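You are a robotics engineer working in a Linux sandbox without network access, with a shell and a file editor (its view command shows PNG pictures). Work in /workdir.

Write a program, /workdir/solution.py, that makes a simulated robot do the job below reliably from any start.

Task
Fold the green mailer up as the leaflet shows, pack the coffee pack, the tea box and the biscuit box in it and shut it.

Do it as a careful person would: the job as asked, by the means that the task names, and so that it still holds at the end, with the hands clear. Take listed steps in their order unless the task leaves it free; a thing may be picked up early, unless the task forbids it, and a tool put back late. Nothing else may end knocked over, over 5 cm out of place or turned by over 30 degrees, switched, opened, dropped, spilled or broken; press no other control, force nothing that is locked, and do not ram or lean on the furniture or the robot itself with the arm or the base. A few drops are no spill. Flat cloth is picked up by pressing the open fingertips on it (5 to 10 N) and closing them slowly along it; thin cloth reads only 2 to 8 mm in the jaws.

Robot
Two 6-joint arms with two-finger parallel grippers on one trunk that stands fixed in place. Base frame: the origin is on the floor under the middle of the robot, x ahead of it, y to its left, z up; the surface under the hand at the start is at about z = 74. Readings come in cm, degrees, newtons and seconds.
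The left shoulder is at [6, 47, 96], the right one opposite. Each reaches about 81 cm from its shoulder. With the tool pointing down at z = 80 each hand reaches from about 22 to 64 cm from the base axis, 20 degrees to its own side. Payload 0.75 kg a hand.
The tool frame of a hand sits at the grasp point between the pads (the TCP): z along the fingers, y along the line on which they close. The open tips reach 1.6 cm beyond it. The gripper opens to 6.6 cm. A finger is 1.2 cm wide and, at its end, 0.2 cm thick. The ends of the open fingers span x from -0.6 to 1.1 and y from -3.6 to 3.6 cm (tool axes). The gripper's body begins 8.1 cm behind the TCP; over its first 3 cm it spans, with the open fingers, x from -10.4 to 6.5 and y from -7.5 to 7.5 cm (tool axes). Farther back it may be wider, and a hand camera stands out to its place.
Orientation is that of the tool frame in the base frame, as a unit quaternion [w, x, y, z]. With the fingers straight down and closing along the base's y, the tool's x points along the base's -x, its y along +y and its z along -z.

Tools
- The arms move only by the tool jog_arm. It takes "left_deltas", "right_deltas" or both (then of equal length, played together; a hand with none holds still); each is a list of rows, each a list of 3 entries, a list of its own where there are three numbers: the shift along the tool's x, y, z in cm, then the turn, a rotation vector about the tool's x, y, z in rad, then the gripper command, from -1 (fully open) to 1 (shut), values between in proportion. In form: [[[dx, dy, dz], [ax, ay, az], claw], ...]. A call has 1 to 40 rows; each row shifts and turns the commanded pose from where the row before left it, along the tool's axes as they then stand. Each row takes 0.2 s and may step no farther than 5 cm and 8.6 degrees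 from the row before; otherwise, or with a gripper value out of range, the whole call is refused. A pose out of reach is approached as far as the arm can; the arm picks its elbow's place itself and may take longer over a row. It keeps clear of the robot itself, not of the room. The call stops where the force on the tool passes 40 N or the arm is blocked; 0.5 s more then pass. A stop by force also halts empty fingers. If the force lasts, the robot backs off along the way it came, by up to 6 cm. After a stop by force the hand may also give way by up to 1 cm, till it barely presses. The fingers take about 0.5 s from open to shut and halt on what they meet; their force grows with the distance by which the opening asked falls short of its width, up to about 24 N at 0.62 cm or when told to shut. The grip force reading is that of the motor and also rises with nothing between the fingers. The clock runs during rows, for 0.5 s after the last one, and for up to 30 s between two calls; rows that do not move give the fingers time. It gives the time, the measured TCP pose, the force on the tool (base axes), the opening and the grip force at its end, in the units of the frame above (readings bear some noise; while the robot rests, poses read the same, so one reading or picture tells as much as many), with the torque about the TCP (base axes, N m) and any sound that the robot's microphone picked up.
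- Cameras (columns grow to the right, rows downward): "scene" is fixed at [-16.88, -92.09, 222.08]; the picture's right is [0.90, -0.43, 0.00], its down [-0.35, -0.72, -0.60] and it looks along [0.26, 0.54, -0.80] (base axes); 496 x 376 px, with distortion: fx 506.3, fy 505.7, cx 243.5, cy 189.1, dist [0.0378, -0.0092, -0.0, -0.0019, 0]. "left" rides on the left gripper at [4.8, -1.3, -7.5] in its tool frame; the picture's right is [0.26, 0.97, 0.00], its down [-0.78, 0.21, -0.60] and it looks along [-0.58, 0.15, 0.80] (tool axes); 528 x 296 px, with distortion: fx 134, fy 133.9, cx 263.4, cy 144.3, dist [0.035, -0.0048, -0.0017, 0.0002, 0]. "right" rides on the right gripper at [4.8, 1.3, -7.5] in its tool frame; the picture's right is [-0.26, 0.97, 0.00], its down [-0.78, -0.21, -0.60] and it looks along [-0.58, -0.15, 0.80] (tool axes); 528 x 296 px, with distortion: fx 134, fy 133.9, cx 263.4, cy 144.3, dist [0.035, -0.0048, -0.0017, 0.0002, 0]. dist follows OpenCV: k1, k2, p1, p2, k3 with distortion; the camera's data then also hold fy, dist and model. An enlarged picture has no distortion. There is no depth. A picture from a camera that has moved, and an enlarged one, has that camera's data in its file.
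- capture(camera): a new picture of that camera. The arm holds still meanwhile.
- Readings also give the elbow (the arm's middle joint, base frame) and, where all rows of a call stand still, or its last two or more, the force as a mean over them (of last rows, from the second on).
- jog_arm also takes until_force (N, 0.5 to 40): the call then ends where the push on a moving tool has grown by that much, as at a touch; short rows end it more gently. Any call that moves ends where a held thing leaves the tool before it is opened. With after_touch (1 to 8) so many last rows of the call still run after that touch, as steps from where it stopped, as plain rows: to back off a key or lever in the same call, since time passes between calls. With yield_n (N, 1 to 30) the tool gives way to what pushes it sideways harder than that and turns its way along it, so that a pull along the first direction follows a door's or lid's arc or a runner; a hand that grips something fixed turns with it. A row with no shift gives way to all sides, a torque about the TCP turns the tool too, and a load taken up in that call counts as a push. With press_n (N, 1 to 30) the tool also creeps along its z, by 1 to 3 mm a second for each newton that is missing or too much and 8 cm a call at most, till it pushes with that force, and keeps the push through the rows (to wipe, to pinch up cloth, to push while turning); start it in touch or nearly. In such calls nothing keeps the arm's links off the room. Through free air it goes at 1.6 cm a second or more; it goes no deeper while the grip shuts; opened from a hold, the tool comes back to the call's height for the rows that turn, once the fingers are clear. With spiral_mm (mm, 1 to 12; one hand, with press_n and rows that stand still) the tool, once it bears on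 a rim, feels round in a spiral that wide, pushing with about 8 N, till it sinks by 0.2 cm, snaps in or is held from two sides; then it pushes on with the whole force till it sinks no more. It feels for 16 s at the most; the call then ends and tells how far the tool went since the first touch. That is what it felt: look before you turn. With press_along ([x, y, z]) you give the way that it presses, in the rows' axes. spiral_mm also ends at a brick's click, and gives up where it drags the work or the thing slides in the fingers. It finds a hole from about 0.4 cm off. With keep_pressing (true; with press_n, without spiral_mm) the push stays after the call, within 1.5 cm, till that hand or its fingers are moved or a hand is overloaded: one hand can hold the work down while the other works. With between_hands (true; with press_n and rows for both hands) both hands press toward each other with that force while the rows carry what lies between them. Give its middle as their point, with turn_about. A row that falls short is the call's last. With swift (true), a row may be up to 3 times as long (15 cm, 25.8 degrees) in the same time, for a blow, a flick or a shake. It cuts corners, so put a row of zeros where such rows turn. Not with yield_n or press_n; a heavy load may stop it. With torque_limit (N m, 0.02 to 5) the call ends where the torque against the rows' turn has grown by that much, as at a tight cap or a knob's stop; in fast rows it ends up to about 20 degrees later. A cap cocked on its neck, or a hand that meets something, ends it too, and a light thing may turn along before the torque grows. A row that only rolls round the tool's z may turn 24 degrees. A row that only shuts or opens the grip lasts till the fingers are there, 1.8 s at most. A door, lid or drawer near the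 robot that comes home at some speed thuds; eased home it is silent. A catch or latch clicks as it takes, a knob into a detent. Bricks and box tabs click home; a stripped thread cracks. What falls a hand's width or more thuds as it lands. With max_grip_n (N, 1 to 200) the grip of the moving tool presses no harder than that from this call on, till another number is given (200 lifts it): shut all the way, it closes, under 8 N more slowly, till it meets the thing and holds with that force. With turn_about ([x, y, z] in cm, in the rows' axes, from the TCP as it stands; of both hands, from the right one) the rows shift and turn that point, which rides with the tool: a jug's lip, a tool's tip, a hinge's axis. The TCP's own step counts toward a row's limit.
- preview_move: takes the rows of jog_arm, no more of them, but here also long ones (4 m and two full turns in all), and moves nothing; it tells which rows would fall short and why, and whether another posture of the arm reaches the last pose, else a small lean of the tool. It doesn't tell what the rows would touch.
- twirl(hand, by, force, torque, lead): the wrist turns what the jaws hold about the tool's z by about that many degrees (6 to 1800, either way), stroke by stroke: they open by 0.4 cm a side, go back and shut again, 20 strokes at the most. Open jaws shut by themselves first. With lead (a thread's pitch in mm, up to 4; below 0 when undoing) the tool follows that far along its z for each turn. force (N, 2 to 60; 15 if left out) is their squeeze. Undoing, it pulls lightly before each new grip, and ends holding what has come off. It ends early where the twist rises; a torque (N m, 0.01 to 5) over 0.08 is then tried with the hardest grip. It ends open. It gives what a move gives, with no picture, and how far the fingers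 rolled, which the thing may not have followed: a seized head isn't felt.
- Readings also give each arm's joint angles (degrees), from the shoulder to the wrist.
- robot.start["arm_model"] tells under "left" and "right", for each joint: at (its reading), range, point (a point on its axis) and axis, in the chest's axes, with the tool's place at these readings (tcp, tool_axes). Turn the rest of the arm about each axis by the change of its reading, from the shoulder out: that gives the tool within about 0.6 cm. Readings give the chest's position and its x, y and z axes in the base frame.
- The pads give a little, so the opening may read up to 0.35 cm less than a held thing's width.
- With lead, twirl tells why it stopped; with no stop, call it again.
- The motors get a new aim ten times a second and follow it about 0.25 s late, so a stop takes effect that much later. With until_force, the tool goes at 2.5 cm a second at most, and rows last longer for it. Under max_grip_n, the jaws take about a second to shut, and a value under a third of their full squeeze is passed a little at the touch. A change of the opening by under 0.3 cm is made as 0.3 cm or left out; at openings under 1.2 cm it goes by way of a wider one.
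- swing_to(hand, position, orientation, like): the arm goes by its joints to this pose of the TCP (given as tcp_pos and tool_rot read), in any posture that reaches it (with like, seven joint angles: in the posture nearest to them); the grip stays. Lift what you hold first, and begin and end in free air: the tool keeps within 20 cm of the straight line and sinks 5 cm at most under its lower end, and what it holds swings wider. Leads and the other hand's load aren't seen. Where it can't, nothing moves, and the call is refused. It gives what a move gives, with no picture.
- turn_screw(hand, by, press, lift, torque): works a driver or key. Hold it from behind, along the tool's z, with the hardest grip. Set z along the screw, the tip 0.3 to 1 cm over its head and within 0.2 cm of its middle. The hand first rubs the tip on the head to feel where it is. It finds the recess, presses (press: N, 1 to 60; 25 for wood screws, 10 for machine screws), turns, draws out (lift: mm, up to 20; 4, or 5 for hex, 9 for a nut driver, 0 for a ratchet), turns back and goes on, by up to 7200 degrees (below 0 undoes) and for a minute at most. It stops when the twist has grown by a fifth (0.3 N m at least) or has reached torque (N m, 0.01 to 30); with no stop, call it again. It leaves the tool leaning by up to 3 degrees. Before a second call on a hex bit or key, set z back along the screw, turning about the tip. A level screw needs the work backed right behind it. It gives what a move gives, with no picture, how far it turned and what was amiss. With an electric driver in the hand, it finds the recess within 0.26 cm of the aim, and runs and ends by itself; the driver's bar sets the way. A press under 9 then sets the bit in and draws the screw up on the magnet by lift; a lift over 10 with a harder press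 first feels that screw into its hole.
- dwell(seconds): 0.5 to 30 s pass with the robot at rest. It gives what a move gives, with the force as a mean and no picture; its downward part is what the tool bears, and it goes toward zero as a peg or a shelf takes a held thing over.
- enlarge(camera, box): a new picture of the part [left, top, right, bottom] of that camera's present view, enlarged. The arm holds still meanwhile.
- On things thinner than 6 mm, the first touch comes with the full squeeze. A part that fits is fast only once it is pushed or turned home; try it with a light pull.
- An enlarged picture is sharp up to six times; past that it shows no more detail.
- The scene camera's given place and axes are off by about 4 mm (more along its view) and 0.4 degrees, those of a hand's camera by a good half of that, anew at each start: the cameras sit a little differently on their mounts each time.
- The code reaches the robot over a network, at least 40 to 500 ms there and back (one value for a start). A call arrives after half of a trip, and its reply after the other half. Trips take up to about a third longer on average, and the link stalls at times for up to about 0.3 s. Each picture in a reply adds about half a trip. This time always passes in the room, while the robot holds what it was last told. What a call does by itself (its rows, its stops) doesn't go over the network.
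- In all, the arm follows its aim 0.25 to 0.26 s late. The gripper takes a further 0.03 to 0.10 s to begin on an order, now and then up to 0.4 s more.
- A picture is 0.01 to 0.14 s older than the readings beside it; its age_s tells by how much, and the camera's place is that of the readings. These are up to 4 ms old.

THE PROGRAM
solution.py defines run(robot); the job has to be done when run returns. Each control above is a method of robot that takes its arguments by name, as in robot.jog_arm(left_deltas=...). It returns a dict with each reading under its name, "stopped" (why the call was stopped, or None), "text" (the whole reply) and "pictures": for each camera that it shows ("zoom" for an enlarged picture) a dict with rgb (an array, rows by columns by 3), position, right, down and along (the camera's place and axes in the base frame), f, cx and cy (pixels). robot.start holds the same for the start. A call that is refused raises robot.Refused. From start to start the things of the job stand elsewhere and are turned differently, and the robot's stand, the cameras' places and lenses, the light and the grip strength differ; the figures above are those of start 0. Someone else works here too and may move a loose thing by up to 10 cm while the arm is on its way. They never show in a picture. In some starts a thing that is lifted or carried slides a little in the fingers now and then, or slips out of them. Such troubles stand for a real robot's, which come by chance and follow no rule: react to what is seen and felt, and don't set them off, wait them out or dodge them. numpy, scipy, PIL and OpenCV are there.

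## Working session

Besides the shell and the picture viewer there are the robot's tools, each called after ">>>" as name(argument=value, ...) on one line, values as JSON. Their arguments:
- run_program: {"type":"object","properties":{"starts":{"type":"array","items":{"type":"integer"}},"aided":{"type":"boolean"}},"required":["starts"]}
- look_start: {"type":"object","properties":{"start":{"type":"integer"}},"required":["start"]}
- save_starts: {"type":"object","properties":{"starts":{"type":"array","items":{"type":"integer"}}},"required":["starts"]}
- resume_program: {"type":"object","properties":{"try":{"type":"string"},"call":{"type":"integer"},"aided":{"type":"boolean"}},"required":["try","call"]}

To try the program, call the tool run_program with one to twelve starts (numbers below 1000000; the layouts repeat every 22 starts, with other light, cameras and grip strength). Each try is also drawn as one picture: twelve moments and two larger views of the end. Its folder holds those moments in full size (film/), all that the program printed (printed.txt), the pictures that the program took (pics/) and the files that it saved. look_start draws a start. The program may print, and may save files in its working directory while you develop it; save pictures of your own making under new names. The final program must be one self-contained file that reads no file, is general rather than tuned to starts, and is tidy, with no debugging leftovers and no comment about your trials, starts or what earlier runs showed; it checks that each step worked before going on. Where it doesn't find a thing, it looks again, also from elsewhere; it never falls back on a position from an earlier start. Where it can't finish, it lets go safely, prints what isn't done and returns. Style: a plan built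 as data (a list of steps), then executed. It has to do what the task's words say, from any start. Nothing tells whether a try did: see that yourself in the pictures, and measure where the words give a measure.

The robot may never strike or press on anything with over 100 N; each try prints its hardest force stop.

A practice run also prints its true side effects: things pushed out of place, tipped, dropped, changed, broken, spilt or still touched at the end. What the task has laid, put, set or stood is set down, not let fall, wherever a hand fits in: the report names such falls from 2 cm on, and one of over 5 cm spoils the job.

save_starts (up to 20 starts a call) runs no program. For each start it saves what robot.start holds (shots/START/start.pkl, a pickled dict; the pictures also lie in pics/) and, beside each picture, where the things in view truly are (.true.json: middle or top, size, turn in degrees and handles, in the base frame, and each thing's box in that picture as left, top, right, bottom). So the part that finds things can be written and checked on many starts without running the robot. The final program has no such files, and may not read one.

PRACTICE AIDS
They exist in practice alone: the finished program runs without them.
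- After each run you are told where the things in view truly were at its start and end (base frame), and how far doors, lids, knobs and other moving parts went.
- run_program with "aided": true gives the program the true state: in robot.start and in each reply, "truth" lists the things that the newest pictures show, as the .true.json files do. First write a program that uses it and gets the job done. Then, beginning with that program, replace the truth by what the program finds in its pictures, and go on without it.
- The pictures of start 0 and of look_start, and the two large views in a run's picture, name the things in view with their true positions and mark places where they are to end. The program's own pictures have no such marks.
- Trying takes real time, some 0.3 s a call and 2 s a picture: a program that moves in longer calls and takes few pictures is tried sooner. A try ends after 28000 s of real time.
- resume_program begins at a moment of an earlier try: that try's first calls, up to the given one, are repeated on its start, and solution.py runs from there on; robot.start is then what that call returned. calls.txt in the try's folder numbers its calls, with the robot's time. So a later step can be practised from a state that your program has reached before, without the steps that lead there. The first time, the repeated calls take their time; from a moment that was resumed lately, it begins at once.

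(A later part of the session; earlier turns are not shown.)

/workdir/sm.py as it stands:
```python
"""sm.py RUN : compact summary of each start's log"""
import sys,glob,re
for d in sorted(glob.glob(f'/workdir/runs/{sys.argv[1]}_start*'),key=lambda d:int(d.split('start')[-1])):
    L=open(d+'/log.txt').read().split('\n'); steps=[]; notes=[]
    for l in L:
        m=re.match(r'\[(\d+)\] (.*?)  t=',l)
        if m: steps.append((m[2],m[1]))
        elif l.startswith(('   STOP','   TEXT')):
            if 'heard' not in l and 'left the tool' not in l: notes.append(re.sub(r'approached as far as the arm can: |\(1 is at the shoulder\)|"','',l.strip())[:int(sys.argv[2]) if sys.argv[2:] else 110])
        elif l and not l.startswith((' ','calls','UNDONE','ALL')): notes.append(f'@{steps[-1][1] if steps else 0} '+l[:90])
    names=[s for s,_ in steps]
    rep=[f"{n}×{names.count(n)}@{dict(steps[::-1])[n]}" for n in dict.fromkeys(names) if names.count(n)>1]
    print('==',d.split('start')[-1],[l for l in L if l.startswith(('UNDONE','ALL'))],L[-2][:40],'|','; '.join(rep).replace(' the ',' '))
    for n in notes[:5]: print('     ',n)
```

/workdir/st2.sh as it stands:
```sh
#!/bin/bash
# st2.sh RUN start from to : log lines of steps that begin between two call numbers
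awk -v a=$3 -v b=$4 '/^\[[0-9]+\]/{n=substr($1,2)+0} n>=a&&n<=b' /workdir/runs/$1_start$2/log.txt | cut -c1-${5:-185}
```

>>> run_program(starts=[35,40,57,62,26,28,29,33], aided=true)

```text
start 35: the program ran to its end; ended at 1907 s after 683 calls; force stops 0; side effects: none; picture: runs/094_start35/film.png
truly, at the start (base frame, cm): green mailer middle [26.7, 2.2, 74.1], turned -95.0 degrees; coffee pack middle [22.5, 34.0, 75.6], turned -172.0 degrees; green mailer inside top [27.1, 2.1, 74.3], turned -95.0 degrees; tea box middle [56.1, 26.1, 75.5], turned -170.0 degrees; biscuit box middle [35.9, -34.1, 75.3], turned 124.0 degrees; green mailer left inner wall middle [28.6, 22.5, 74.1], turned to 0.0 degrees (shut 90.0, open 0.0); green mailer left wall top middle [28.3, 19.1, 74.1], turned to 0.0 degrees (shut 90.0, open 0.0); green mailer left back ear middle [37.0, 14.0, 74.1], turned to 0.0 degrees (shut 90.0, open 0.0); green mailer left outer wall middle [28.0, 15.6, 74.1], turned to 0.0 degrees (shut 90.0, open 0.0); green mailer right outer wall middle [25.4, -11.3, 74.1], turned to 0.0 degrees (shut 90.0, open 0.0); green mailer right back ear middle [34.6, -11.4, 74.1], turned to 0.0 degrees (shut 90.0, open 0.0); green mailer right wall top middle [25.1, -14.7, 74.1], turned to 0.0 degrees (shut 90.0, open 0.0); green mailer right inner wall middle [24.7, -18.2, 74.1], turned to 0.0 degrees (shut 90.0, open 0.0); green mailer left lid wing middle [46.3, 11.9, 74.1], turned to 0.0 degrees (shut 90.0, open 0.0); green mailer back wall middle [36.0, 1.3, 74.1], turned to -0.0 degrees (shut 90.0, open 0.0); green mailer right front ear middle [16.3, -9.6, 74.1], turned to -0.0 degrees (shut 90.0, open 0.0)
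truly, at the end (base frame, cm): green mailer middle [37.4, -2.7, 74.1], turned -97.0 degrees; green mailer right wall top middle [36.1, -12.6, 80.4], turned to 93.6 degrees (shut 90.0, open 0.0); green mailer right front ear middle [32.7, -12.2, 77.2], turned to 89.5 degrees (shut 90.0, open 0.0); green mailer right outer wall middle [36.1, -12.9, 77.3], turned to 89.6 degrees (shut 90.0, open 0.0); green mailer right lid wing middle [36.2, -11.8, 77.9], turned to 88.9 degrees (shut 90.0, open 0.0); green mailer right inner wall middle [36.2, -12.2, 77.3], turned to 85.8 degrees (shut 90.0, open 0.0)
truly, parts that move: green mailer left inner wall turns from 90 (shut) to 0 (open) degrees: 0 at the start, 0 to 109.3 on the way, 85.6 at the end; green mailer left wall top turns from 90 (shut) to 0 (open) degrees: 0 at the start, -0.6 to 98.5 on the way, 93.7 at the end; green mailer left back ear turns from 90 (shut) to 0 (open) degrees: 0 at the start, -75.3 to 149.7 on the way, 89.5 at the end; green mailer left outer wall turns from 90 (shut) to 0 (open) degrees: 0 at the start, -0.1 to 90.4 on the way, 89.6 at the end; green mailer right outer wall turns from 90 (shut) to 0 (open) degrees: 0 at the start, 0 to 90.4 on the way, 89.6 at the end; green mailer right back ear turns from 90 (shut) to 0 (open) degrees: 0 at the start, -75.3 to 148.7 on the way, 89.5 at the end; green mailer right wall top turns from 90 (shut) to 0 (open) degrees: 0 at the start, -0.4 to 99.5 on the way, 93.6 at the end; green mailer right inner wall turns from 90 (shut) to 0 (open) degrees: 0 at the start, 0 to 110.1 on the way, 85.8 at the end

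start 40: the program ran to its end; ended at 1681 s after 667 calls; force stops 0; side effects: none; picture: runs/094_start40/film.png
truly, at the start (base frame, cm): green mailer middle [33.8, -3.8, 74.1], turned -118.0 degrees; coffee pack middle [21.8, 31.3, 75.6], turned -8.0 degrees; green mailer inside top [34.1, -4.0, 74.3], turned -118.0 degrees; tea box middle [41.9, 29.5, 75.5], turned 116.0 degrees; biscuit box middle [41.2, -31.8, 75.3], turned 48.0 degrees; green mailer right outer wall middle [27.4, -15.7, 74.1], turned to 0.0 degrees (shut 90.0, open 0.0); green mailer back wall middle [42.0, -8.3, 74.1], turned to -0.0 degrees (shut 90.0, open 0.0); green mailer right back ear middle [35.8, -19.4, 74.1], turned to 0.0 degrees (shut 90.0, open 0.0); green mailer right wall top middle [25.7, -18.8, 74.1], turned to 0.0 degrees (shut 90.0, open 0.0); green mailer left inner wall middle [43.5, 14.1, 74.1], turned to 0.0 degrees (shut 90.0, open 0.0); green mailer left front ear middle [31.8, 11.7, 74.1], turned to -0.0 degrees (shut 90.0, open 0.0); green mailer front wall middle [25.6, 0.6, 74.1], turned to 0.0 degrees (shut 90.0, open 0.0); green mailer left wall top middle [41.9, 11.1, 74.1], turned to 0.0 degrees (shut 90.0, open 0.0); green mailer right front ear middle [19.7, -10.7, 74.1], turned to -0.0 degrees (shut 90.0, open 0.0); green mailer right inner wall middle [24.1, -21.8, 74.1], turned to 0.0 degrees (shut 90.0, open 0.0); green mailer left outer wall middle [40.2, 8.0, 74.1], turned to 0.0 degrees (shut 90.0, open 0.0)
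truly, at the end (base frame, cm): green mailer middle [36.9, -3.4, 74.1], turned -95.0 degrees; green mailer right wall top middle [35.9, -13.3, 80.4], turned to 94.0 degrees (shut 90.0, open 0.0); green mailer right outer wall middle [35.9, -13.7, 77.3], turned to 89.6 degrees (shut 90.0, open 0.0); green mailer right lid wing middle [36.0, -12.6, 77.9], turned to 88.9 degrees (shut 90.0, open 0.0); green mailer right inner wall middle [36.0, -13.0, 77.3], turned to 85.4 degrees (shut 90.0, open 0.0)
truly, parts that move: green mailer right outer wall turns from 90 (shut) to 0 (open) degrees: 0 at the start, 0 to 90.4 on the way, 89.6 at the end; green mailer back wall turns from 90 (shut) to 0 (open) degrees: -0 at the start, -0.8 to 155.9 on the way, 91.2 at the end; green mailer right back ear turns from 90 (shut) to 0 (open) degrees: 0 at the start, -58.4 to 149.9 on the way, 89.6 at the end; green mailer right wall top turns from 90 (shut) to 0 (open) degrees: 0 at the start, -0.4 to 99.7 on the way, 94 at the end; green mailer left inner wall turns from 90 (shut) to 0 (open) degrees: 0 at the start, 0 to 110 on the way, 86.4 at the end; green mailer left front ear turns from 90 (shut) to 0 (open) degrees: -0 at the start, -1.4 to 157.7 on the way, 89.5 at the end; green mailer front wall turns from 90 (shut) to 0 (open) degrees: 0 at the start, 0 to 134.2 on the way, 89.2 at the end; green mailer left wall top turns from 90 (shut) to 0 (open) degrees: 0 at the start, -0.7 to 98.2 on the way, 93.3 at the end

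start 57: the program ran to its end; ended at 1557 s after 652 calls; force stops 0; side effects: none; picture: runs/094_start57/film.png
truly, at the start (base frame, cm): green mailer middle [26.7, 2.2, 74.1], turned -96.0 degrees; coffee pack middle [22.6, 34.0, 75.6], turned -172.0 degrees; green mailer inside top [27.1, 2.1, 74.3], turned -96.0 degrees; tea box middle [56.1, 26.0, 75.5], turned -170.0 degrees; biscuit box middle [35.8, -34.2, 75.3], turned 124.0 degrees; green mailer right back ear middle [34.6, -11.4, 74.1], turned to 0.0 degrees (shut 90.0, open 0.0); green mailer right outer wall middle [25.4, -11.3, 74.1], turned to 0.0 degrees (shut 90.0, open 0.0); green mailer right wall top middle [25.1, -14.7, 74.1], turned to 0.0 degrees (shut 90.0, open 0.0); green mailer right lid wing middle [44.0, -11.1, 74.1], turned to 0.0 degrees (shut 90.0, open 0.0); green mailer right inner wall middle [24.7, -18.2, 74.1], turned to 0.0 degrees (shut 90.0, open 0.0); green mailer left back ear middle [37.0, 14.0, 74.1], turned to 0.0 degrees (shut 90.0, open 0.0); green mailer left inner wall middle [28.7, 22.5, 74.1], turned to 0.0 degrees (shut 90.0, open 0.0); green mailer left wall top middle [28.3, 19.1, 74.1], turned to 0.0 degrees (shut 90.0, open 0.0); green mailer back wall middle [36.0, 1.3, 74.1], turned to -0.0 degrees (shut 90.0, open 0.0); green mailer left outer wall middle [28.0, 15.6, 74.1], turned to 0.0 degrees (shut 90.0, open 0.0); green mailer left lid wing middle [46.3, 11.9, 74.1], turned to 0.0 degrees (shut 90.0, open 0.0)
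truly, at the end (base frame, cm): green mailer middle [37.8, -2.8, 74.1], turned -96.0 degrees; green mailer right wall top middle [36.8, -12.8, 80.4], turned to 94.4 degrees (shut 90.0, open 0.0); green mailer right outer wall middle [36.8, -13.1, 77.3], turned to 89.6 degrees (shut 90.0, open 0.0); green mailer right lid wing middle [36.9, -12.0, 77.9], turned to 89.0 degrees (shut 90.0, open 0.0); green mailer right inner wall middle [36.8, -12.4, 77.3], turned to 85.0 degrees (shut 90.0, open 0.0)
truly, parts that move: green mailer right back ear turns from 90 (shut) to 0 (open) degrees: 0 at the start, -76 to 144.9 on the way, 89.6 at the end; green mailer right outer wall turns from 90 (shut) to 0 (open) degrees: 0 at the start, 0 to 90.4 on the way, 89.6 at the end; green mailer right wall top turns from 90 (shut) to 0 (open) degrees: 0 at the start, -0.4 to 99.8 on the way, 94.4 at the end; green mailer right lid wing turns from 90 (shut) to 0 (open) degrees: 0 at the start, -8 to 92.5 on the way, 89 at the end; green mailer right inner wall turns from 90 (shut) to 0 (open) degrees: 0 at the start, 0 to 109.4 on the way, 85 at the end; green mailer left back ear turns from 90 (shut) to 0 (open) degrees: 0 at the start, -76 to 153.1 on the way, 89.6 at the end; green mailer left inner wall turns from 90 (shut) to 0 (open) degrees: 0 at the start, 0 to 109.6 on the way, 85.9 at the end; green mailer left wall top turns from 90 (shut) to 0 (open) degrees: 0 at the start, -0.7 to 98.8 on the way, 93.5 at the end

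start 62: the program ran to its end; ended at 1544 s after 668 calls; force stops 0; side effects: none; picture: runs/094_start62/film.png
truly, at the start (base frame, cm): green mailer middle [33.8, -3.8, 74.1], turned -118.0 degrees; coffee pack middle [21.8, 31.3, 75.6], turned -8.0 degrees; green mailer inside top [34.1, -4.0, 74.3], turned -118.0 degrees; tea box middle [41.9, 29.5, 75.5], turned 116.0 degrees; biscuit box middle [41.2, -31.8, 75.3], turned 48.0 degrees; green mailer right outer wall middle [27.4, -15.7, 74.1], turned to 0.0 degrees (shut 90.0, open 0.0); green mailer right back ear middle [35.8, -19.4, 74.1], turned to 0.0 degrees (shut 90.0, open 0.0); green mailer back wall middle [42.0, -8.3, 74.1], turned to -0.0 degrees (shut 90.0, open 0.0); green mailer right wall top middle [25.7, -18.8, 74.1], turned to 0.0 degrees (shut 90.0, open 0.0); green mailer left front ear middle [31.8, 11.7, 74.1], turned to -0.0 degrees (shut 90.0, open 0.0); green mailer right front ear middle [19.7, -10.7, 74.1], turned to -0.0 degrees (shut 90.0, open 0.0); green mailer front wall middle [25.6, 0.6, 74.1], turned to 0.0 degrees (shut 90.0, open 0.0); green mailer right inner wall middle [24.1, -21.8, 74.1], turned to 0.0 degrees (shut 90.0, open 0.0); green mailer right lid wing middle [44.6, -22.8, 74.1], turned to 0.0 degrees (shut 90.0, open 0.0); green mailer lid middle [50.0, -12.6, 74.1], turned to -0.0 degrees (shut 90.0, open 0.0); green mailer left outer wall middle [40.2, 8.0, 74.1], turned to 0.0 degrees (shut 90.0, open 0.0)
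truly, at the end (base frame, cm): green mailer middle [36.8, -3.5, 74.1], turned -97.0 degrees; green mailer right wall top middle [35.5, -13.4, 80.4], turned to 94.8 degrees (shut 90.0, open 0.0); green mailer right outer wall middle [35.4, -13.7, 77.3], turned to 89.6 degrees (shut 90.0, open 0.0); green mailer right lid wing middle [35.6, -12.6, 77.9], turned to 89.0 degrees (shut 90.0, open 0.0); green mailer right inner wall middle [35.5, -13.0, 77.3], turned to 84.6 degrees (shut 90.0, open 0.0)
truly, parts that move: green mailer right outer wall turns from 90 (shut) to 0 (open) degrees: 0 at the start, 0 to 90.4 on the way, 89.6 at the end; green mailer right back ear turns from 90 (shut) to 0 (open) degrees: 0 at the start, -74.8 to 147.3 on the way, 89.6 at the end; green mailer back wall turns from 90 (shut) to 0 (open) degrees: -0 at the start, -0.4 to 161.1 on the way, 91.2 at the end; green mailer right wall top turns from 90 (shut) to 0 (open) degrees: 0 at the start, -0.4 to 99.3 on the way, 94.8 at the end; green mailer left front ear turns from 90 (shut) to 0 (open) degrees: -0 at the start, -1.4 to 154.5 on the way, 89.5 at the end; green mailer right front ear turns from 90 (shut) to 0 (open) degrees: -0 at the start, -0 to 152.7 on the way, 89.5 at the end; green mailer front wall turns from 90 (shut) to 0 (open) degrees: 0 at the start, 0 to 132.1 on the way, 89.2 at the end; green mailer right inner wall turns from 90 (shut) to 0 (open) degrees: 0 at the start, 0 to 109.2 on the way, 84.6 at the end

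start 26: the program ran to its end; ended at 1693 s after 686 calls; force stops 0; side effects: none; picture: runs/094_start26/film.png
truly, at the start (base frame, cm): green mailer middle [29.8, 0.0, 74.1], turned -85.0 degrees; coffee pack middle [29.4, 33.6, 75.6], turned -122.0 degrees; green mailer inside top [30.2, 0.0, 74.3], turned -85.0 degrees; tea box middle [55.0, 29.3, 75.5], turned -99.0 degrees; biscuit box middle [21.9, -35.0, 75.3], turned 107.0 degrees; green mailer left wall top middle [28.4, 16.9, 74.1], turned to 0.0 degrees (shut 90.0, open 0.0); green mailer left outer wall middle [28.7, 13.4, 74.1], turned to 0.0 degrees (shut 90.0, open 0.0); green mailer left inner wall middle [28.1, 20.3, 74.1], turned to 0.0 degrees (shut 90.0, open 0.0); green mailer left back ear middle [37.9, 13.4, 74.1], turned to 0.0 degrees (shut 90.0, open 0.0); green mailer left front ear middle [19.6, 11.9, 74.1], turned to -0.0 degrees (shut 90.0, open 0.0); green mailer left lid wing middle [47.3, 13.0, 74.1], turned to 0.0 degrees (shut 90.0, open 0.0); green mailer back wall middle [39.1, 0.7, 74.1], turned to -0.0 degrees (shut 90.0, open 0.0); green mailer front wall middle [20.6, -0.8, 74.1], turned to 0.0 degrees (shut 90.0, open 0.0); green mailer lid middle [48.2, 1.5, 74.1], turned to -0.0 degrees (shut 90.0, open 0.0); green mailer right inner wall middle [31.5, -20.4, 74.1], turned to 0.0 degrees (shut 90.0, open 0.0); green mailer right wall top middle [31.2, -17.0, 74.1], turned to 0.0 degrees (shut 90.0, open 0.0)
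truly, at the end (base frame, cm): green mailer right wall top middle [35.9, -13.1, 80.4], turned to 93.9 degrees (shut 90.0, open 0.0); green mailer right outer wall middle [35.9, -13.4, 77.3], turned to 89.6 degrees (shut 90.0, open 0.0); green mailer right lid wing middle [36.1, -12.3, 77.9], turned to 89.0 degrees (shut 90.0, open 0.0); green mailer right inner wall middle [36.0, -12.7, 77.3], turned to 85.5 degrees (shut 90.0, open 0.0)
truly, parts that move: green mailer left wall top turns from 90 (shut) to 0 (open) degrees: 0 at the start, -0.6 to 98 on the way, 93.9 at the end; green mailer left outer wall turns from 90 (shut) to 0 (open) degrees: 0 at the start, -0.1 to 90.4 on the way, 89.6 at the end; green mailer left inner wall turns from 90 (shut) to 0 (open) degrees: 0 at the start, 0 to 109.7 on the way, 85.5 at the end; green mailer left back ear turns from 90 (shut) to 0 (open) degrees: 0 at the start, -73 to 150.6 on the way, 89.6 at the end; green mailer left front ear turns from 90 (shut) to 0 (open) degrees: -0 at the start, -1.4 to 151.4 on the way, 89.5 at the end; green mailer left lid wing turns from 90 (shut) to 0 (open) degrees: 0 at the start, -16.2 to 91.4 on the way, 89 at the end; green mailer back wall turns from 90 (shut) to 0 (open) degrees: -0 at the start, -0.6 to 160.6 on the way, 91.1 at the end; green mailer front wall turns from 90 (shut) to 0 (open) degrees: 0 at the start, 0 to 134.9 on the way, 89.3 at the end

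start 28: the program ran to its end; ended at 1713 s after 639 calls; force stops 0; side effects: none; picture: runs/094_start28/film.png
truly, at the start (base frame, cm): green mailer middle [32.0, 2.1, 74.1], turned -85.0 degrees; coffee pack middle [24.9, 37.5, 75.6], turned 31.0 degrees; green mailer inside top [32.4, 2.2, 74.3], turned -85.0 degrees; tea box middle [43.1, 31.2, 75.5], turned -96.0 degrees; biscuit box middle [25.5, -30.1, 75.3], turned 51.0 degrees; green mailer right outer wall middle [33.2, -11.3, 74.1], turned to 0.0 degrees (shut 90.0, open 0.0); green mailer right back ear middle [42.3, -9.7, 74.1], turned to 0.0 degrees (shut 90.0, open 0.0); green mailer right wall top middle [33.5, -14.8, 74.1], turned to 0.0 degrees (shut 90.0, open 0.0); green mailer back wall middle [41.3, 3.0, 74.1], turned to -0.0 degrees (shut 90.0, open 0.0); green mailer right inner wall middle [33.8, -18.2, 74.1], turned to 0.0 degrees (shut 90.0, open 0.0); green mailer right front ear middle [24.0, -11.4, 74.1], turned to -0.0 degrees (shut 90.0, open 0.0); green mailer left inner wall middle [30.1, 22.5, 74.1], turned to 0.0 degrees (shut 90.0, open 0.0); green mailer left wall top middle [30.5, 19.1, 74.1], turned to 0.0 degrees (shut 90.0, open 0.0); green mailer left back ear middle [40.0, 15.7, 74.1], turned to 0.0 degrees (shut 90.0, open 0.0); green mailer left outer wall middle [30.8, 15.6, 74.1], turned to 0.0 degrees (shut 90.0, open 0.0); green mailer front wall middle [22.8, 1.3, 74.1], turned to 0.0 degrees (shut 90.0, open 0.0)
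truly, at the end (base frame, cm): green mailer right wall top middle [35.7, -12.9, 80.4], turned to 94.8 degrees (shut 90.0, open 0.0); green mailer right outer wall middle [35.6, -13.2, 77.3], turned to 89.6 degrees (shut 90.0, open 0.0); green mailer right lid wing middle [35.8, -12.1, 77.9], turned to 89.0 degrees (shut 90.0, open 0.0); green mailer right inner wall middle [35.7, -12.5, 77.3], turned to 84.6 degrees (shut 90.0, open 0.0)
truly, parts that move: green mailer right outer wall turns from 90 (shut) to 0 (open) degrees: 0 at the start, 0 to 90.4 on the way, 89.6 at the end; green mailer right back ear turns from 90 (shut) to 0 (open) degrees: 0 at the start, -74.6 to 145.2 on the way, 89.6 at the end; green mailer right wall top turns from 90 (shut) to 0 (open) degrees: 0 at the start, -0.3 to 99.5 on the way, 94.8 at the end; green mailer back wall turns from 90 (shut) to 0 (open) degrees: -0 at the start, -0.5 to 161.1 on the way, 91.2 at the end; green mailer right inner wall turns from 90 (shut) to 0 (open) degrees: 0 at the start, 0 to 109.6 on the way, 84.6 at the end; green mailer right front ear turns from 90 (shut) to 0 (open) degrees: -0 at the start, -0 to 151.4 on the way, 89.5 at the end; green mailer left inner wall turns from 90 (shut) to 0 (open) degrees: 0 at the start, 0 to 109.4 on the way, 85 at the end; green mailer left wall top turns from 90 (shut) to 0 (open) degrees: 0 at the start, -0.6 to 98 on the way, 94.3 at the end

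start 29: the program ran to its end; ended at 1598 s after 655 calls; force stops 0; side effects: none; picture: runs/094_start29/film.png
truly, at the start (base frame, cm): green mailer middle [28.0, 6.8, 74.1], turned -102.0 degrees; coffee pack middle [33.1, 40.1, 75.6], turned 173.0 degrees; green mailer inside top [28.4, 6.7, 74.3], turned -102.0 degrees; tea box middle [46.6, 24.3, 75.5], turned -134.0 degrees; biscuit box middle [42.5, -36.4, 75.3], turned -155.0 degrees; green mailer left inner wall middle [32.1, 26.8, 74.1], turned to 0.0 degrees (shut 90.0, open 0.0); green mailer left wall top middle [31.4, 23.4, 74.1], turned to 0.0 degrees (shut 90.0, open 0.0); green mailer left back ear middle [39.6, 17.4, 74.1], turned to 0.0 degrees (shut 90.0, open 0.0); green mailer right outer wall middle [25.3, -6.4, 74.1], turned to 0.0 degrees (shut 90.0, open 0.0); green mailer left outer wall middle [30.7, 20.0, 74.1], turned to 0.0 degrees (shut 90.0, open 0.0); green mailer right back ear middle [34.5, -7.5, 74.1], turned to 0.0 degrees (shut 90.0, open 0.0); green mailer right wall top middle [24.6, -9.8, 74.1], turned to 0.0 degrees (shut 90.0, open 0.0); green mailer left lid wing middle [48.5, 14.4, 74.1], turned to 0.0 degrees (shut 90.0, open 0.0); green mailer back wall middle [37.2, 4.9, 74.1], turned to -0.0 degrees (shut 90.0, open 0.0); green mailer right inner wall middle [23.9, -13.2, 74.1], turned to 0.0 degrees (shut 90.0, open 0.0); green mailer right front ear middle [16.5, -3.8, 74.1], turned to -0.0 degrees (shut 90.0, open 0.0)
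truly, at the end (base frame, cm): green mailer right wall top middle [35.7, -13.1, 80.4], turned to 94.8 degrees (shut 90.0, open 0.0); green mailer right outer wall middle [35.7, -13.4, 77.3], turned to 89.6 degrees (shut 90.0, open 0.0); green mailer right lid wing middle [35.9, -12.4, 77.9], turned to 89.0 degrees (shut 90.0, open 0.0); green mailer right inner wall middle [35.8, -12.7, 77.3], turned to 84.6 degrees (shut 90.0, open 0.0)
truly, parts that move: green mailer left inner wall turns from 90 (shut) to 0 (open) degrees: 0 at the start, 0 to 109.7 on the way, 85.3 at the end; green mailer left wall top turns from 90 (shut) to 0 (open) degrees: 0 at the start, -0.5 to 97.8 on the way, 94 at the end; green mailer left back ear turns from 90 (shut) to 0 (open) degrees: 0 at the start, -57.3 to 152.3 on the way, 89.6 at the end; green mailer right outer wall turns from 90 (shut) to 0 (open) degrees: 0 at the start, 0 to 90.4 on the way, 89.6 at the end; green mailer left outer wall turns from 90 (shut) to 0 (open) degrees: 0 at the start, -0.1 to 90.4 on the way, 89.6 at the end; green mailer right back ear turns from 90 (shut) to 0 (open) degrees: 0 at the start, -60.5 to 147.9 on the way, 89.6 at the end; green mailer right wall top turns from 90 (shut) to 0 (open) degrees: 0 at the start, -0.4 to 99.3 on the way, 94.8 at the end; green mailer left lid wing turns from 90 (shut) to 0 (open) degrees: 0 at the start, -13.3 to 92.2 on the way, 89 at the end

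start 33: the program ran to its end; ended at 1521 s after 648 calls; force stops 0; side effects: none; picture: runs/094_start33/film.png
truly, at the start (base frame, cm): green mailer middle [31.4, 1.1, 74.1], turned -102.0 degrees; coffee pack middle [29.2, 32.3, 75.6], turned -63.0 degrees; green mailer inside top [31.8, 1.1, 74.3], turned -102.0 degrees; tea box middle [51.2, 23.2, 75.5], turned 84.0 degrees; biscuit box middle [38.4, -30.5, 75.3], turned -126.0 degrees; green mailer right back ear middle [37.8, -13.2, 74.1], turned to 0.0 degrees (shut 90.0, open 0.0); green mailer left inner wall middle [35.5, 21.1, 74.1], turned to 0.0 degrees (shut 90.0, open 0.0); green mailer right outer wall middle [28.7, -12.1, 74.1], turned to 0.0 degrees (shut 90.0, open 0.0); green mailer back wall middle [40.5, -0.7, 74.1], turned to -0.0 degrees (shut 90.0, open 0.0); green mailer left wall top middle [34.8, 17.8, 74.1], turned to 0.0 degrees (shut 90.0, open 0.0); green mailer right wall top middle [28.0, -15.5, 74.1], turned to 0.0 degrees (shut 90.0, open 0.0); green mailer left back ear middle [43.0, 11.8, 74.1], turned to 0.0 degrees (shut 90.0, open 0.0); green mailer left outer wall middle [34.1, 14.4, 74.1], turned to 0.0 degrees (shut 90.0, open 0.0); green mailer right inner wall middle [27.3, -18.8, 74.1], turned to 0.0 degrees (shut 90.0, open 0.0); green mailer right lid wing middle [47.2, -13.9, 74.1], turned to 0.0 degrees (shut 90.0, open 0.0); green mailer right front ear middle [19.9, -9.5, 74.1], turned to -0.0 degrees (shut 90.0, open 0.0)
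truly, at the end (base frame, cm): green mailer right wall top middle [35.7, -13.2, 80.4], turned to 94.8 degrees (shut 90.0, open 0.0); green mailer right outer wall middle [35.6, -13.5, 77.3], turned to 89.6 degrees (shut 90.0, open 0.0); green mailer right lid wing middle [35.8, -12.4, 77.9], turned to 89.0 degrees (shut 90.0, open 0.0); green mailer right inner wall middle [35.7, -12.8, 77.3], turned to 84.6 degrees (shut 90.0, open 0.0)
truly, parts that move: green mailer right back ear turns from 90 (shut) to 0 (open) degrees: 0 at the start, -61.8 to 148 on the way, 89.6 at the end; green mailer left inner wall turns from 90 (shut) to 0 (open) degrees: 0 at the start, 0 to 106.3 on the way, 84.8 at the end; green mailer right outer wall turns from 90 (shut) to 0 (open) degrees: 0 at the start, 0 to 90.4 on the way, 89.6 at the end; green mailer back wall turns from 90 (shut) to 0 (open) degrees: -0 at the start, -0.5 to 157 on the way, 91.2 at the end; green mailer left wall top turns from 90 (shut) to 0 (open) degrees: 0 at the start, -0.6 to 98.1 on the way, 94.6 at the end; green mailer right wall top turns from 90 (shut) to 0 (open) degrees: 0 at the start, -0.4 to 99.6 on the way, 94.8 at the end; green mailer left back ear turns from 90 (shut) to 0 (open) degrees: 0 at the start, -58.2 to 153.5 on the way, 89.5 at the end; green mailer left outer wall turns from 90 (shut) to 0 (open) degrees: 0 at the start, -0.1 to 90.4 on the way, 89.6 at the end
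```

```bash
cd /workdir && python3 sm.py 094 | cut -c1-220 | head -120
```

```text
== 26 ['ALL DONE'] calls 686 pics 200 real 2076 cpu 229 | lay blank straight×2@105
== 28 ['ALL DONE'] calls 639 pics 187 real 2111 cpu 219 | 
== 29 ['ALL DONE'] calls 655 pics 191 real 1985 cpu 218 | lift right wing×2@105; pack biscuit box×2@482
      @482 pack the biscuit box: an arm was stopped: stopped in row 12 (right hand): the held thing l
== 33 ['ALL DONE'] calls 648 pics 189 real 1991 cpu 221 | 
== 35 ['ALL DONE'] calls 683 pics 202 real 2246 cpu 227 | pack biscuit box×2@481
      @481 pack the biscuit box: an arm was stopped: stopped in row 29 (right hand): the held thing l
      @481 letting go: an arm was stopped: stopped in row 1 (right hand): the held thing left the too
== 40 ['ALL DONE'] calls 667 pics 193 real 2076 cpu 222 | bend front wall×2@161
== 57 ['ALL DONE'] calls 652 pics 188 real 2003 cpu 226 | 
== 62 ['ALL DONE'] calls 668 pics 200 real 1969 cpu 229 | set coffee pack aside×2@89
      @89 set the coffee pack aside: the hand has no room at the coffee pack
```

```bash
cd /workdir && ls && wc src/*.py && cat mk.sh && cat src/g_plan.py
```

```text
__pycache__
bound.pkl
cf.py
cf2.py
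cf3.py
cov.py
dry.py
e.py
e_bw.py
eg.py
eg2.py
env.py
es.py
es2.py
ev.py
fr3.py
gd.py
last.sh
lg.sh
lib.py
lk.py
lz.py
mk.sh
mont.py
o1.txt
o2.txt
old
oldroll.py
pics
plan.py
pr.py
rs.sh
runs
shots
show.sh
sm.py
solution.py
src
st.py
st2.sh
start0
sub.py
t1.py
t2.py
t3.py
v
viz.py
x1.py
x2.py
x3.py
x4.py
x5.py
x6.py
x7.py
   399   2186  17081 src/a_core.py
   174   1117   8023 src/b_box.py
   348   2230  17204 src/c_see.py
   321   1919  16554 src/d_skill.py
   127    662   8553 src/dev.py
   232   1453  12368 src/e_fold.py
   326   1838  16532 src/f_pack.py
   139    737   6291 src/g_plan.py
  2066  12142 102606 total
#!/bin/bash
# mk.sh [python lines for the dev build]; mk.sh final
cd /workdir; cat src/[a-g]_*.py > solution.py
if [ "$1" != final ]; then cat src/dev.py >> solution.py; for l in "$@"; do echo "$l" >> solution.py; done; fi
python3 -m py_compile solution.py


# ---------------------------------------------------------------- the plan

# act(job) does a step and done(job) tells whether it is done. folds are the angles at which the
# creases should then come to rest; the mailer is looked at afterwards unless they are None.
# needs names an earlier step that must still hold; locks are the folds that the step fixes for good.
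Step = namedtuple('Step', 'name act done folds needs locks', defaults=[None, None, ()])
TRIES = 8


def do(skill, *args):
    return lambda job: skill(job, *args)


def folded(least):
    return lambda job: all(job.box.folds[name] >= angle for name, angle in least.items())


def either(*checks):
    return lambda job: any(check(job) for check in checks)


def ear_steps(hand, place):
    return [Step(f'fold the {hand} {end} ear in', do(Job.fold_ear, hand, end, top, place),
                 folded({f'{hand} {end} ear': 62}), {f'{hand} {end} ear': rest})
            for end, top, rest in (('back', 158, 85), ('front', 152, 92))]


def side_steps(hand, place):
    outer, inner = hand + ' outer wall', hand + ' inner wall'
    upright = dict.fromkeys([outer, inner, hand + ' front ear', hand + ' back ear', 'front wall', 'back wall'], 90)
    return [Step(f'curl the {hand} side', do(Job.curl_side, hand, place), folded({outer: 35, inner: 15}),
                 {outer: 50, inner: 31}),
            Step(f'roll and lock the {hand} side', do(Job.roll_side, hand, place),
                 lambda job: inner in job.locked and job.box.folds[outer] > 80, upright,
                 needs=f'curl the {hand} side', locks=upright)]


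def packing_steps(name, depth, v):
    return [Step(f'pack the {name}', do(Job.pack, name, depth, v), do(Job.is_packed, name)),
            Step(f'push the {name} to its wall', do(Job.shove, name),
                 lambda job: job.outer_edge(name) > PACKED_EDGE - 0.35)]


def room_step(name):
    return Step(f'leave room for a wing beside the {name}', do(Job.draw_in, name),
                lambda job: job.outer_edge(name) < PACKED_EDGE + 0.4)


def make_plan():
    near, far, middle, outmost, closing = (31.5, -2, 0), (43.5, -2, 0), (39.5, 1, 0), (51.5, 0, 0), (37, -3, -5)
    facing = {'left': (42, -2, -12), 'right': (42, -2, 12)}
    wings_in = {'lid': 27, 'left wing': 72, 'right wing': 72}
    return [
        Step('find the blank and the goods', Job.survey, lambda job: job.seen is not None),
        *(Step(f'set the {name} aside', do(Job.set_aside, name), do(Job.is_aside, name)) for name in SIZES),
        Step('lay the blank straight', do(Job.lay_blank, near), do(Job.lies_at, near, (1.5, 2, 5)), {}),
        Step('lift the right wing', Job.lift_wing, either(folded({'right wing': 10}), folded({'back wall': 10})),
             {'right wing': 16}),
        Step('bend the front wall', Job.bend_front_wall, folded({'front wall': 9}), {'front wall': 18},
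             needs='lift the right wing'),
        Step('raise the back wall', Job.raise_back_wall, folded({'back wall': 68}),
             {'back wall': 86, 'lid': 3, 'left back ear': -35, 'right back ear': -35}, needs='lift the right wing'),
        Step('push the blank outward', do(Job.push_blank, far), do(Job.lies_at, far + 2 * X, (4, 5, 10)), {}),
        Step('raise the front wall', Job.raise_front_wall, folded({'front wall': 58}), {'front wall': 76}),
        *ear_steps('right', facing['right']),
        *ear_steps('left', facing['left']),
        *side_steps('left', facing['left']),
        Step('lean the lid back', Job.lean_lid_back, lambda job: job.box.folds['lid'] < -15, {'lid': -30}),
        *side_steps('right', facing['right']),
        Step('set the tray straight', do(Job.carry_to, middle),
             lambda job: not job.holder and job.lies_at(middle, (2.5, 2.5, 6)), {}),
        *packing_steps('coffee pack', 2.1, 3.3),
        *packing_steps('tea box', 2.0, -3.1),
        Step('pack the biscuit box', do(Job.pack, 'biscuit box', 1.0), do(Job.is_packed, 'biscuit box')),
        *map(room_step, SIZES),
        Step('crease the flap', Job.crease_flap, folded({'flap': 40}), {'flap': 54}),
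        Step('fold the wings in', do(Job.fold_wings, outmost), folded(wings_in),
             {'lid': 37, 'left wing': 86, 'right wing': 86}),
        Step('draw the box near', do(Job.draw_near, closing), lambda job: job.box.place[0] < 41, {}),
        Step('tuck the flap in', Job.tuck_flap, folded({'lid': 58, 'flap': 85}), {'lid': 70, 'flap': 104},
             needs='fold the wings in'),
        Step('press the lid shut', Job.press_lid, folded({'lid': 85, 'flap': 80}), {'lid': 89, 'flap': 91},
             needs='tuck the flap in'),
    ]


def attempt(name, *actions):
    """Does things in turn, up to the first that gets into trouble; tells whether all went well."""
    try:
        for action in actions:
            action()
    except Trouble as trouble:
        print(f'{name}: {trouble}')
        return False
    return True


def perform(job, step):
    """Tries a step once, and looks at what came of it."""
    if not attempt(step.name, lambda: step.act(job)):
        attempt('letting go', job.let_go)
        seen = not job.seen or attempt('looking', lambda: job.look(step.folds))
    else:
        seen = step.folds is None or attempt('looking', lambda: job.note(step.folds), job.look)
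    if not seen:
        job.box = job.seen


def execute(job, plan):
    """Works through the plan; gives the steps that are left undone."""
    names, tries, i = [step.name for step in plan], Counter(), 0
    while i < len(plan):
        step = plan[i]
        if step.done(job):
            job.locked.update(step.locks)
            if step.locks:
                job.note(step.locks)
            i += 1
        elif tries[i] == TRIES:
            break
        elif step.needs and not plan[names.index(step.needs)].done(job):
            tries[i] += 1
            i = names.index(step.needs)
        else:
            tries[i] += 1
            perform(job, step)
    return plan[i:]


def run(robot):
    job = Job(robot)
    undone = execute(job, make_plan())
    attempt('clearing the hands', job.unclamp, lambda: job.park(*HANDS))
    if undone:
        print('Not done: ' + '; '.join(step.name for step in undone))
    else:
        print('The mailer is folded, packed and shut.')
```

```bash
cd /workdir && ./st2.sh 094 29 465 520 260; echo ------; ./st2.sh 094 35 465 540 260
```

```text
[474] push the tea box to its wall  t=1139
   good #482 tea 1 in [ 0.99 -5.95] 0 0.99 err [ 0.13  0.14 -0.38] 
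[482] pack the biscuit box  t=1158
   good #487 bis 2 [ 42.2 -38.8 179.4] 1.0 err [ 0.45  0.08 -0.65] 
   good #489 bis 1 [ 42.2 -38.7 179.7] 1.0 err [ 0.45  0.14 -0.35] 
   STOP 493 stopped in row 12 (right hand): the held thing left the tool; the commanded pose
pack the biscuit box: an arm was stopped: stopped in row 12 (right hand): the held thing left the tool; the commanded pose is now the measured one
   look #504 [39.5  1.1  0.2]  err [ 0.03  0.14 -0.81] [0.96, 0.96, 0.99, 0.96, 0.94] 
[504] pack the biscuit box  t=1196
   good #509 bis 2 [ 42.8 -33.1 233.4] 0.99 err [ 0.45  0.07 -0.65] 
   good #511 bis 1 [ 42.6 -33.  234. ] 0.99 err [ 0.3   0.13 -0.05] 
   good #523 bis 1 in [ 0.35 -0.17] 1 0.99 err [-0.12  0.17 -0.91] 
   good #525 tea 1 in [ 0.98 -6.26] 1 0.98 err [ 0.13 -0.01 -0.48] 
   good #525 bis 1 in [ 0.41 -0.17] 1 0.99 err [-0.06  0.17 -0.91] 
   good #525 cof 1 in [0.6  6.39] -1 0.83 err [-0.1   0.44 -1.28] 
------
[473] push the tea box to its wall  t=1309
   good #481 tea 1 in [ 0.55 -6.25] 2 0.99 err [-0.07 -0.11  0.87] 
[481] pack the biscuit box  t=1330
   good #486 bis 2 [ 36.2 -38.9 180.6] 0.99 err [-0.    0.    0.25] 
   good #488 bis 1 [ 36.1 -38.9 180.6] 1.0 err [-0.09  0.    0.25] 
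   STOP 492 stopped in row 29 (right hand): the held thing left the tool; the commanded pose
pack the biscuit box: an arm was stopped: stopped in row 29 (right hand): the held thing left the tool; the commanded pose is now the measured one
   STOP 493 stopped in row 1 (right hand): the held thing left the tool; the commanded pose 
letting go: an arm was stopped: stopped in row 1 (right hand): the held thing left the tool; the commanded pose is now the measured one
   look #504 [39.7  1.1 -0.3]  err [0.03 0.02 0.33] [0.98, 0.97, 0.99, 0.97, 0.93] 
[504] pack the biscuit box  t=1383
   good #509 bis 2 None None  
   good #513 bis 3 [ 40.1 -19.4 -17.4] 0.65 err [ -0.29  -1.56 -16.75] 
   good #517 bis 2 [ 40.3 -17.9 180.6] 1.0 err [-0.04 -0.07  1.25] 
   good #519 bis 1 [ 40.3 -17.8 181.5] 0.98 err [-0.04 -0.01  2.15] 
   good #534 bis 1 in [ 0.15 -0.17] 1 0.98 err [-0.12  0.05  0.93] 
   good #536 tea 1 in [ 0.6  -6.33] -1 0.97 err [-0.01 -0.11 -1.63] 
   good #536 bis 1 in [ 0.15 -0.17] -1 0.98 err [-0.12  0.05 -0.57] 
   good #536 cof 1 in [1.12 6.32] -1 0.86 err [0.09 0.24 1.77] 
[536] leave room for a wing beside the tea box  t=1454
   look #550 [39.7  1.2 -0.3]  err [ 0.09 -0.03  0.31] [0.98, 0.96, 0.98, 0.96, 0.93] 
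   off #552 r tip [ 0.28 -0.15 11.65] d [-0.32 -0.13 -1.35] F [5. 9. 1.] gap 6.59
   good #553 tea 1 in [ 0.69 -6.23] 1 0.97 err [ 0.04 -0.16 -0.13] 
   good #553 bis 1 in [ 0.09 -0.17] 1 0.99 err [-0.12  0.1   0.93] 
   good #553 cof 1 in [1.12 6.33] -2 0.84 err [0.15 0.29 0.27] 
```

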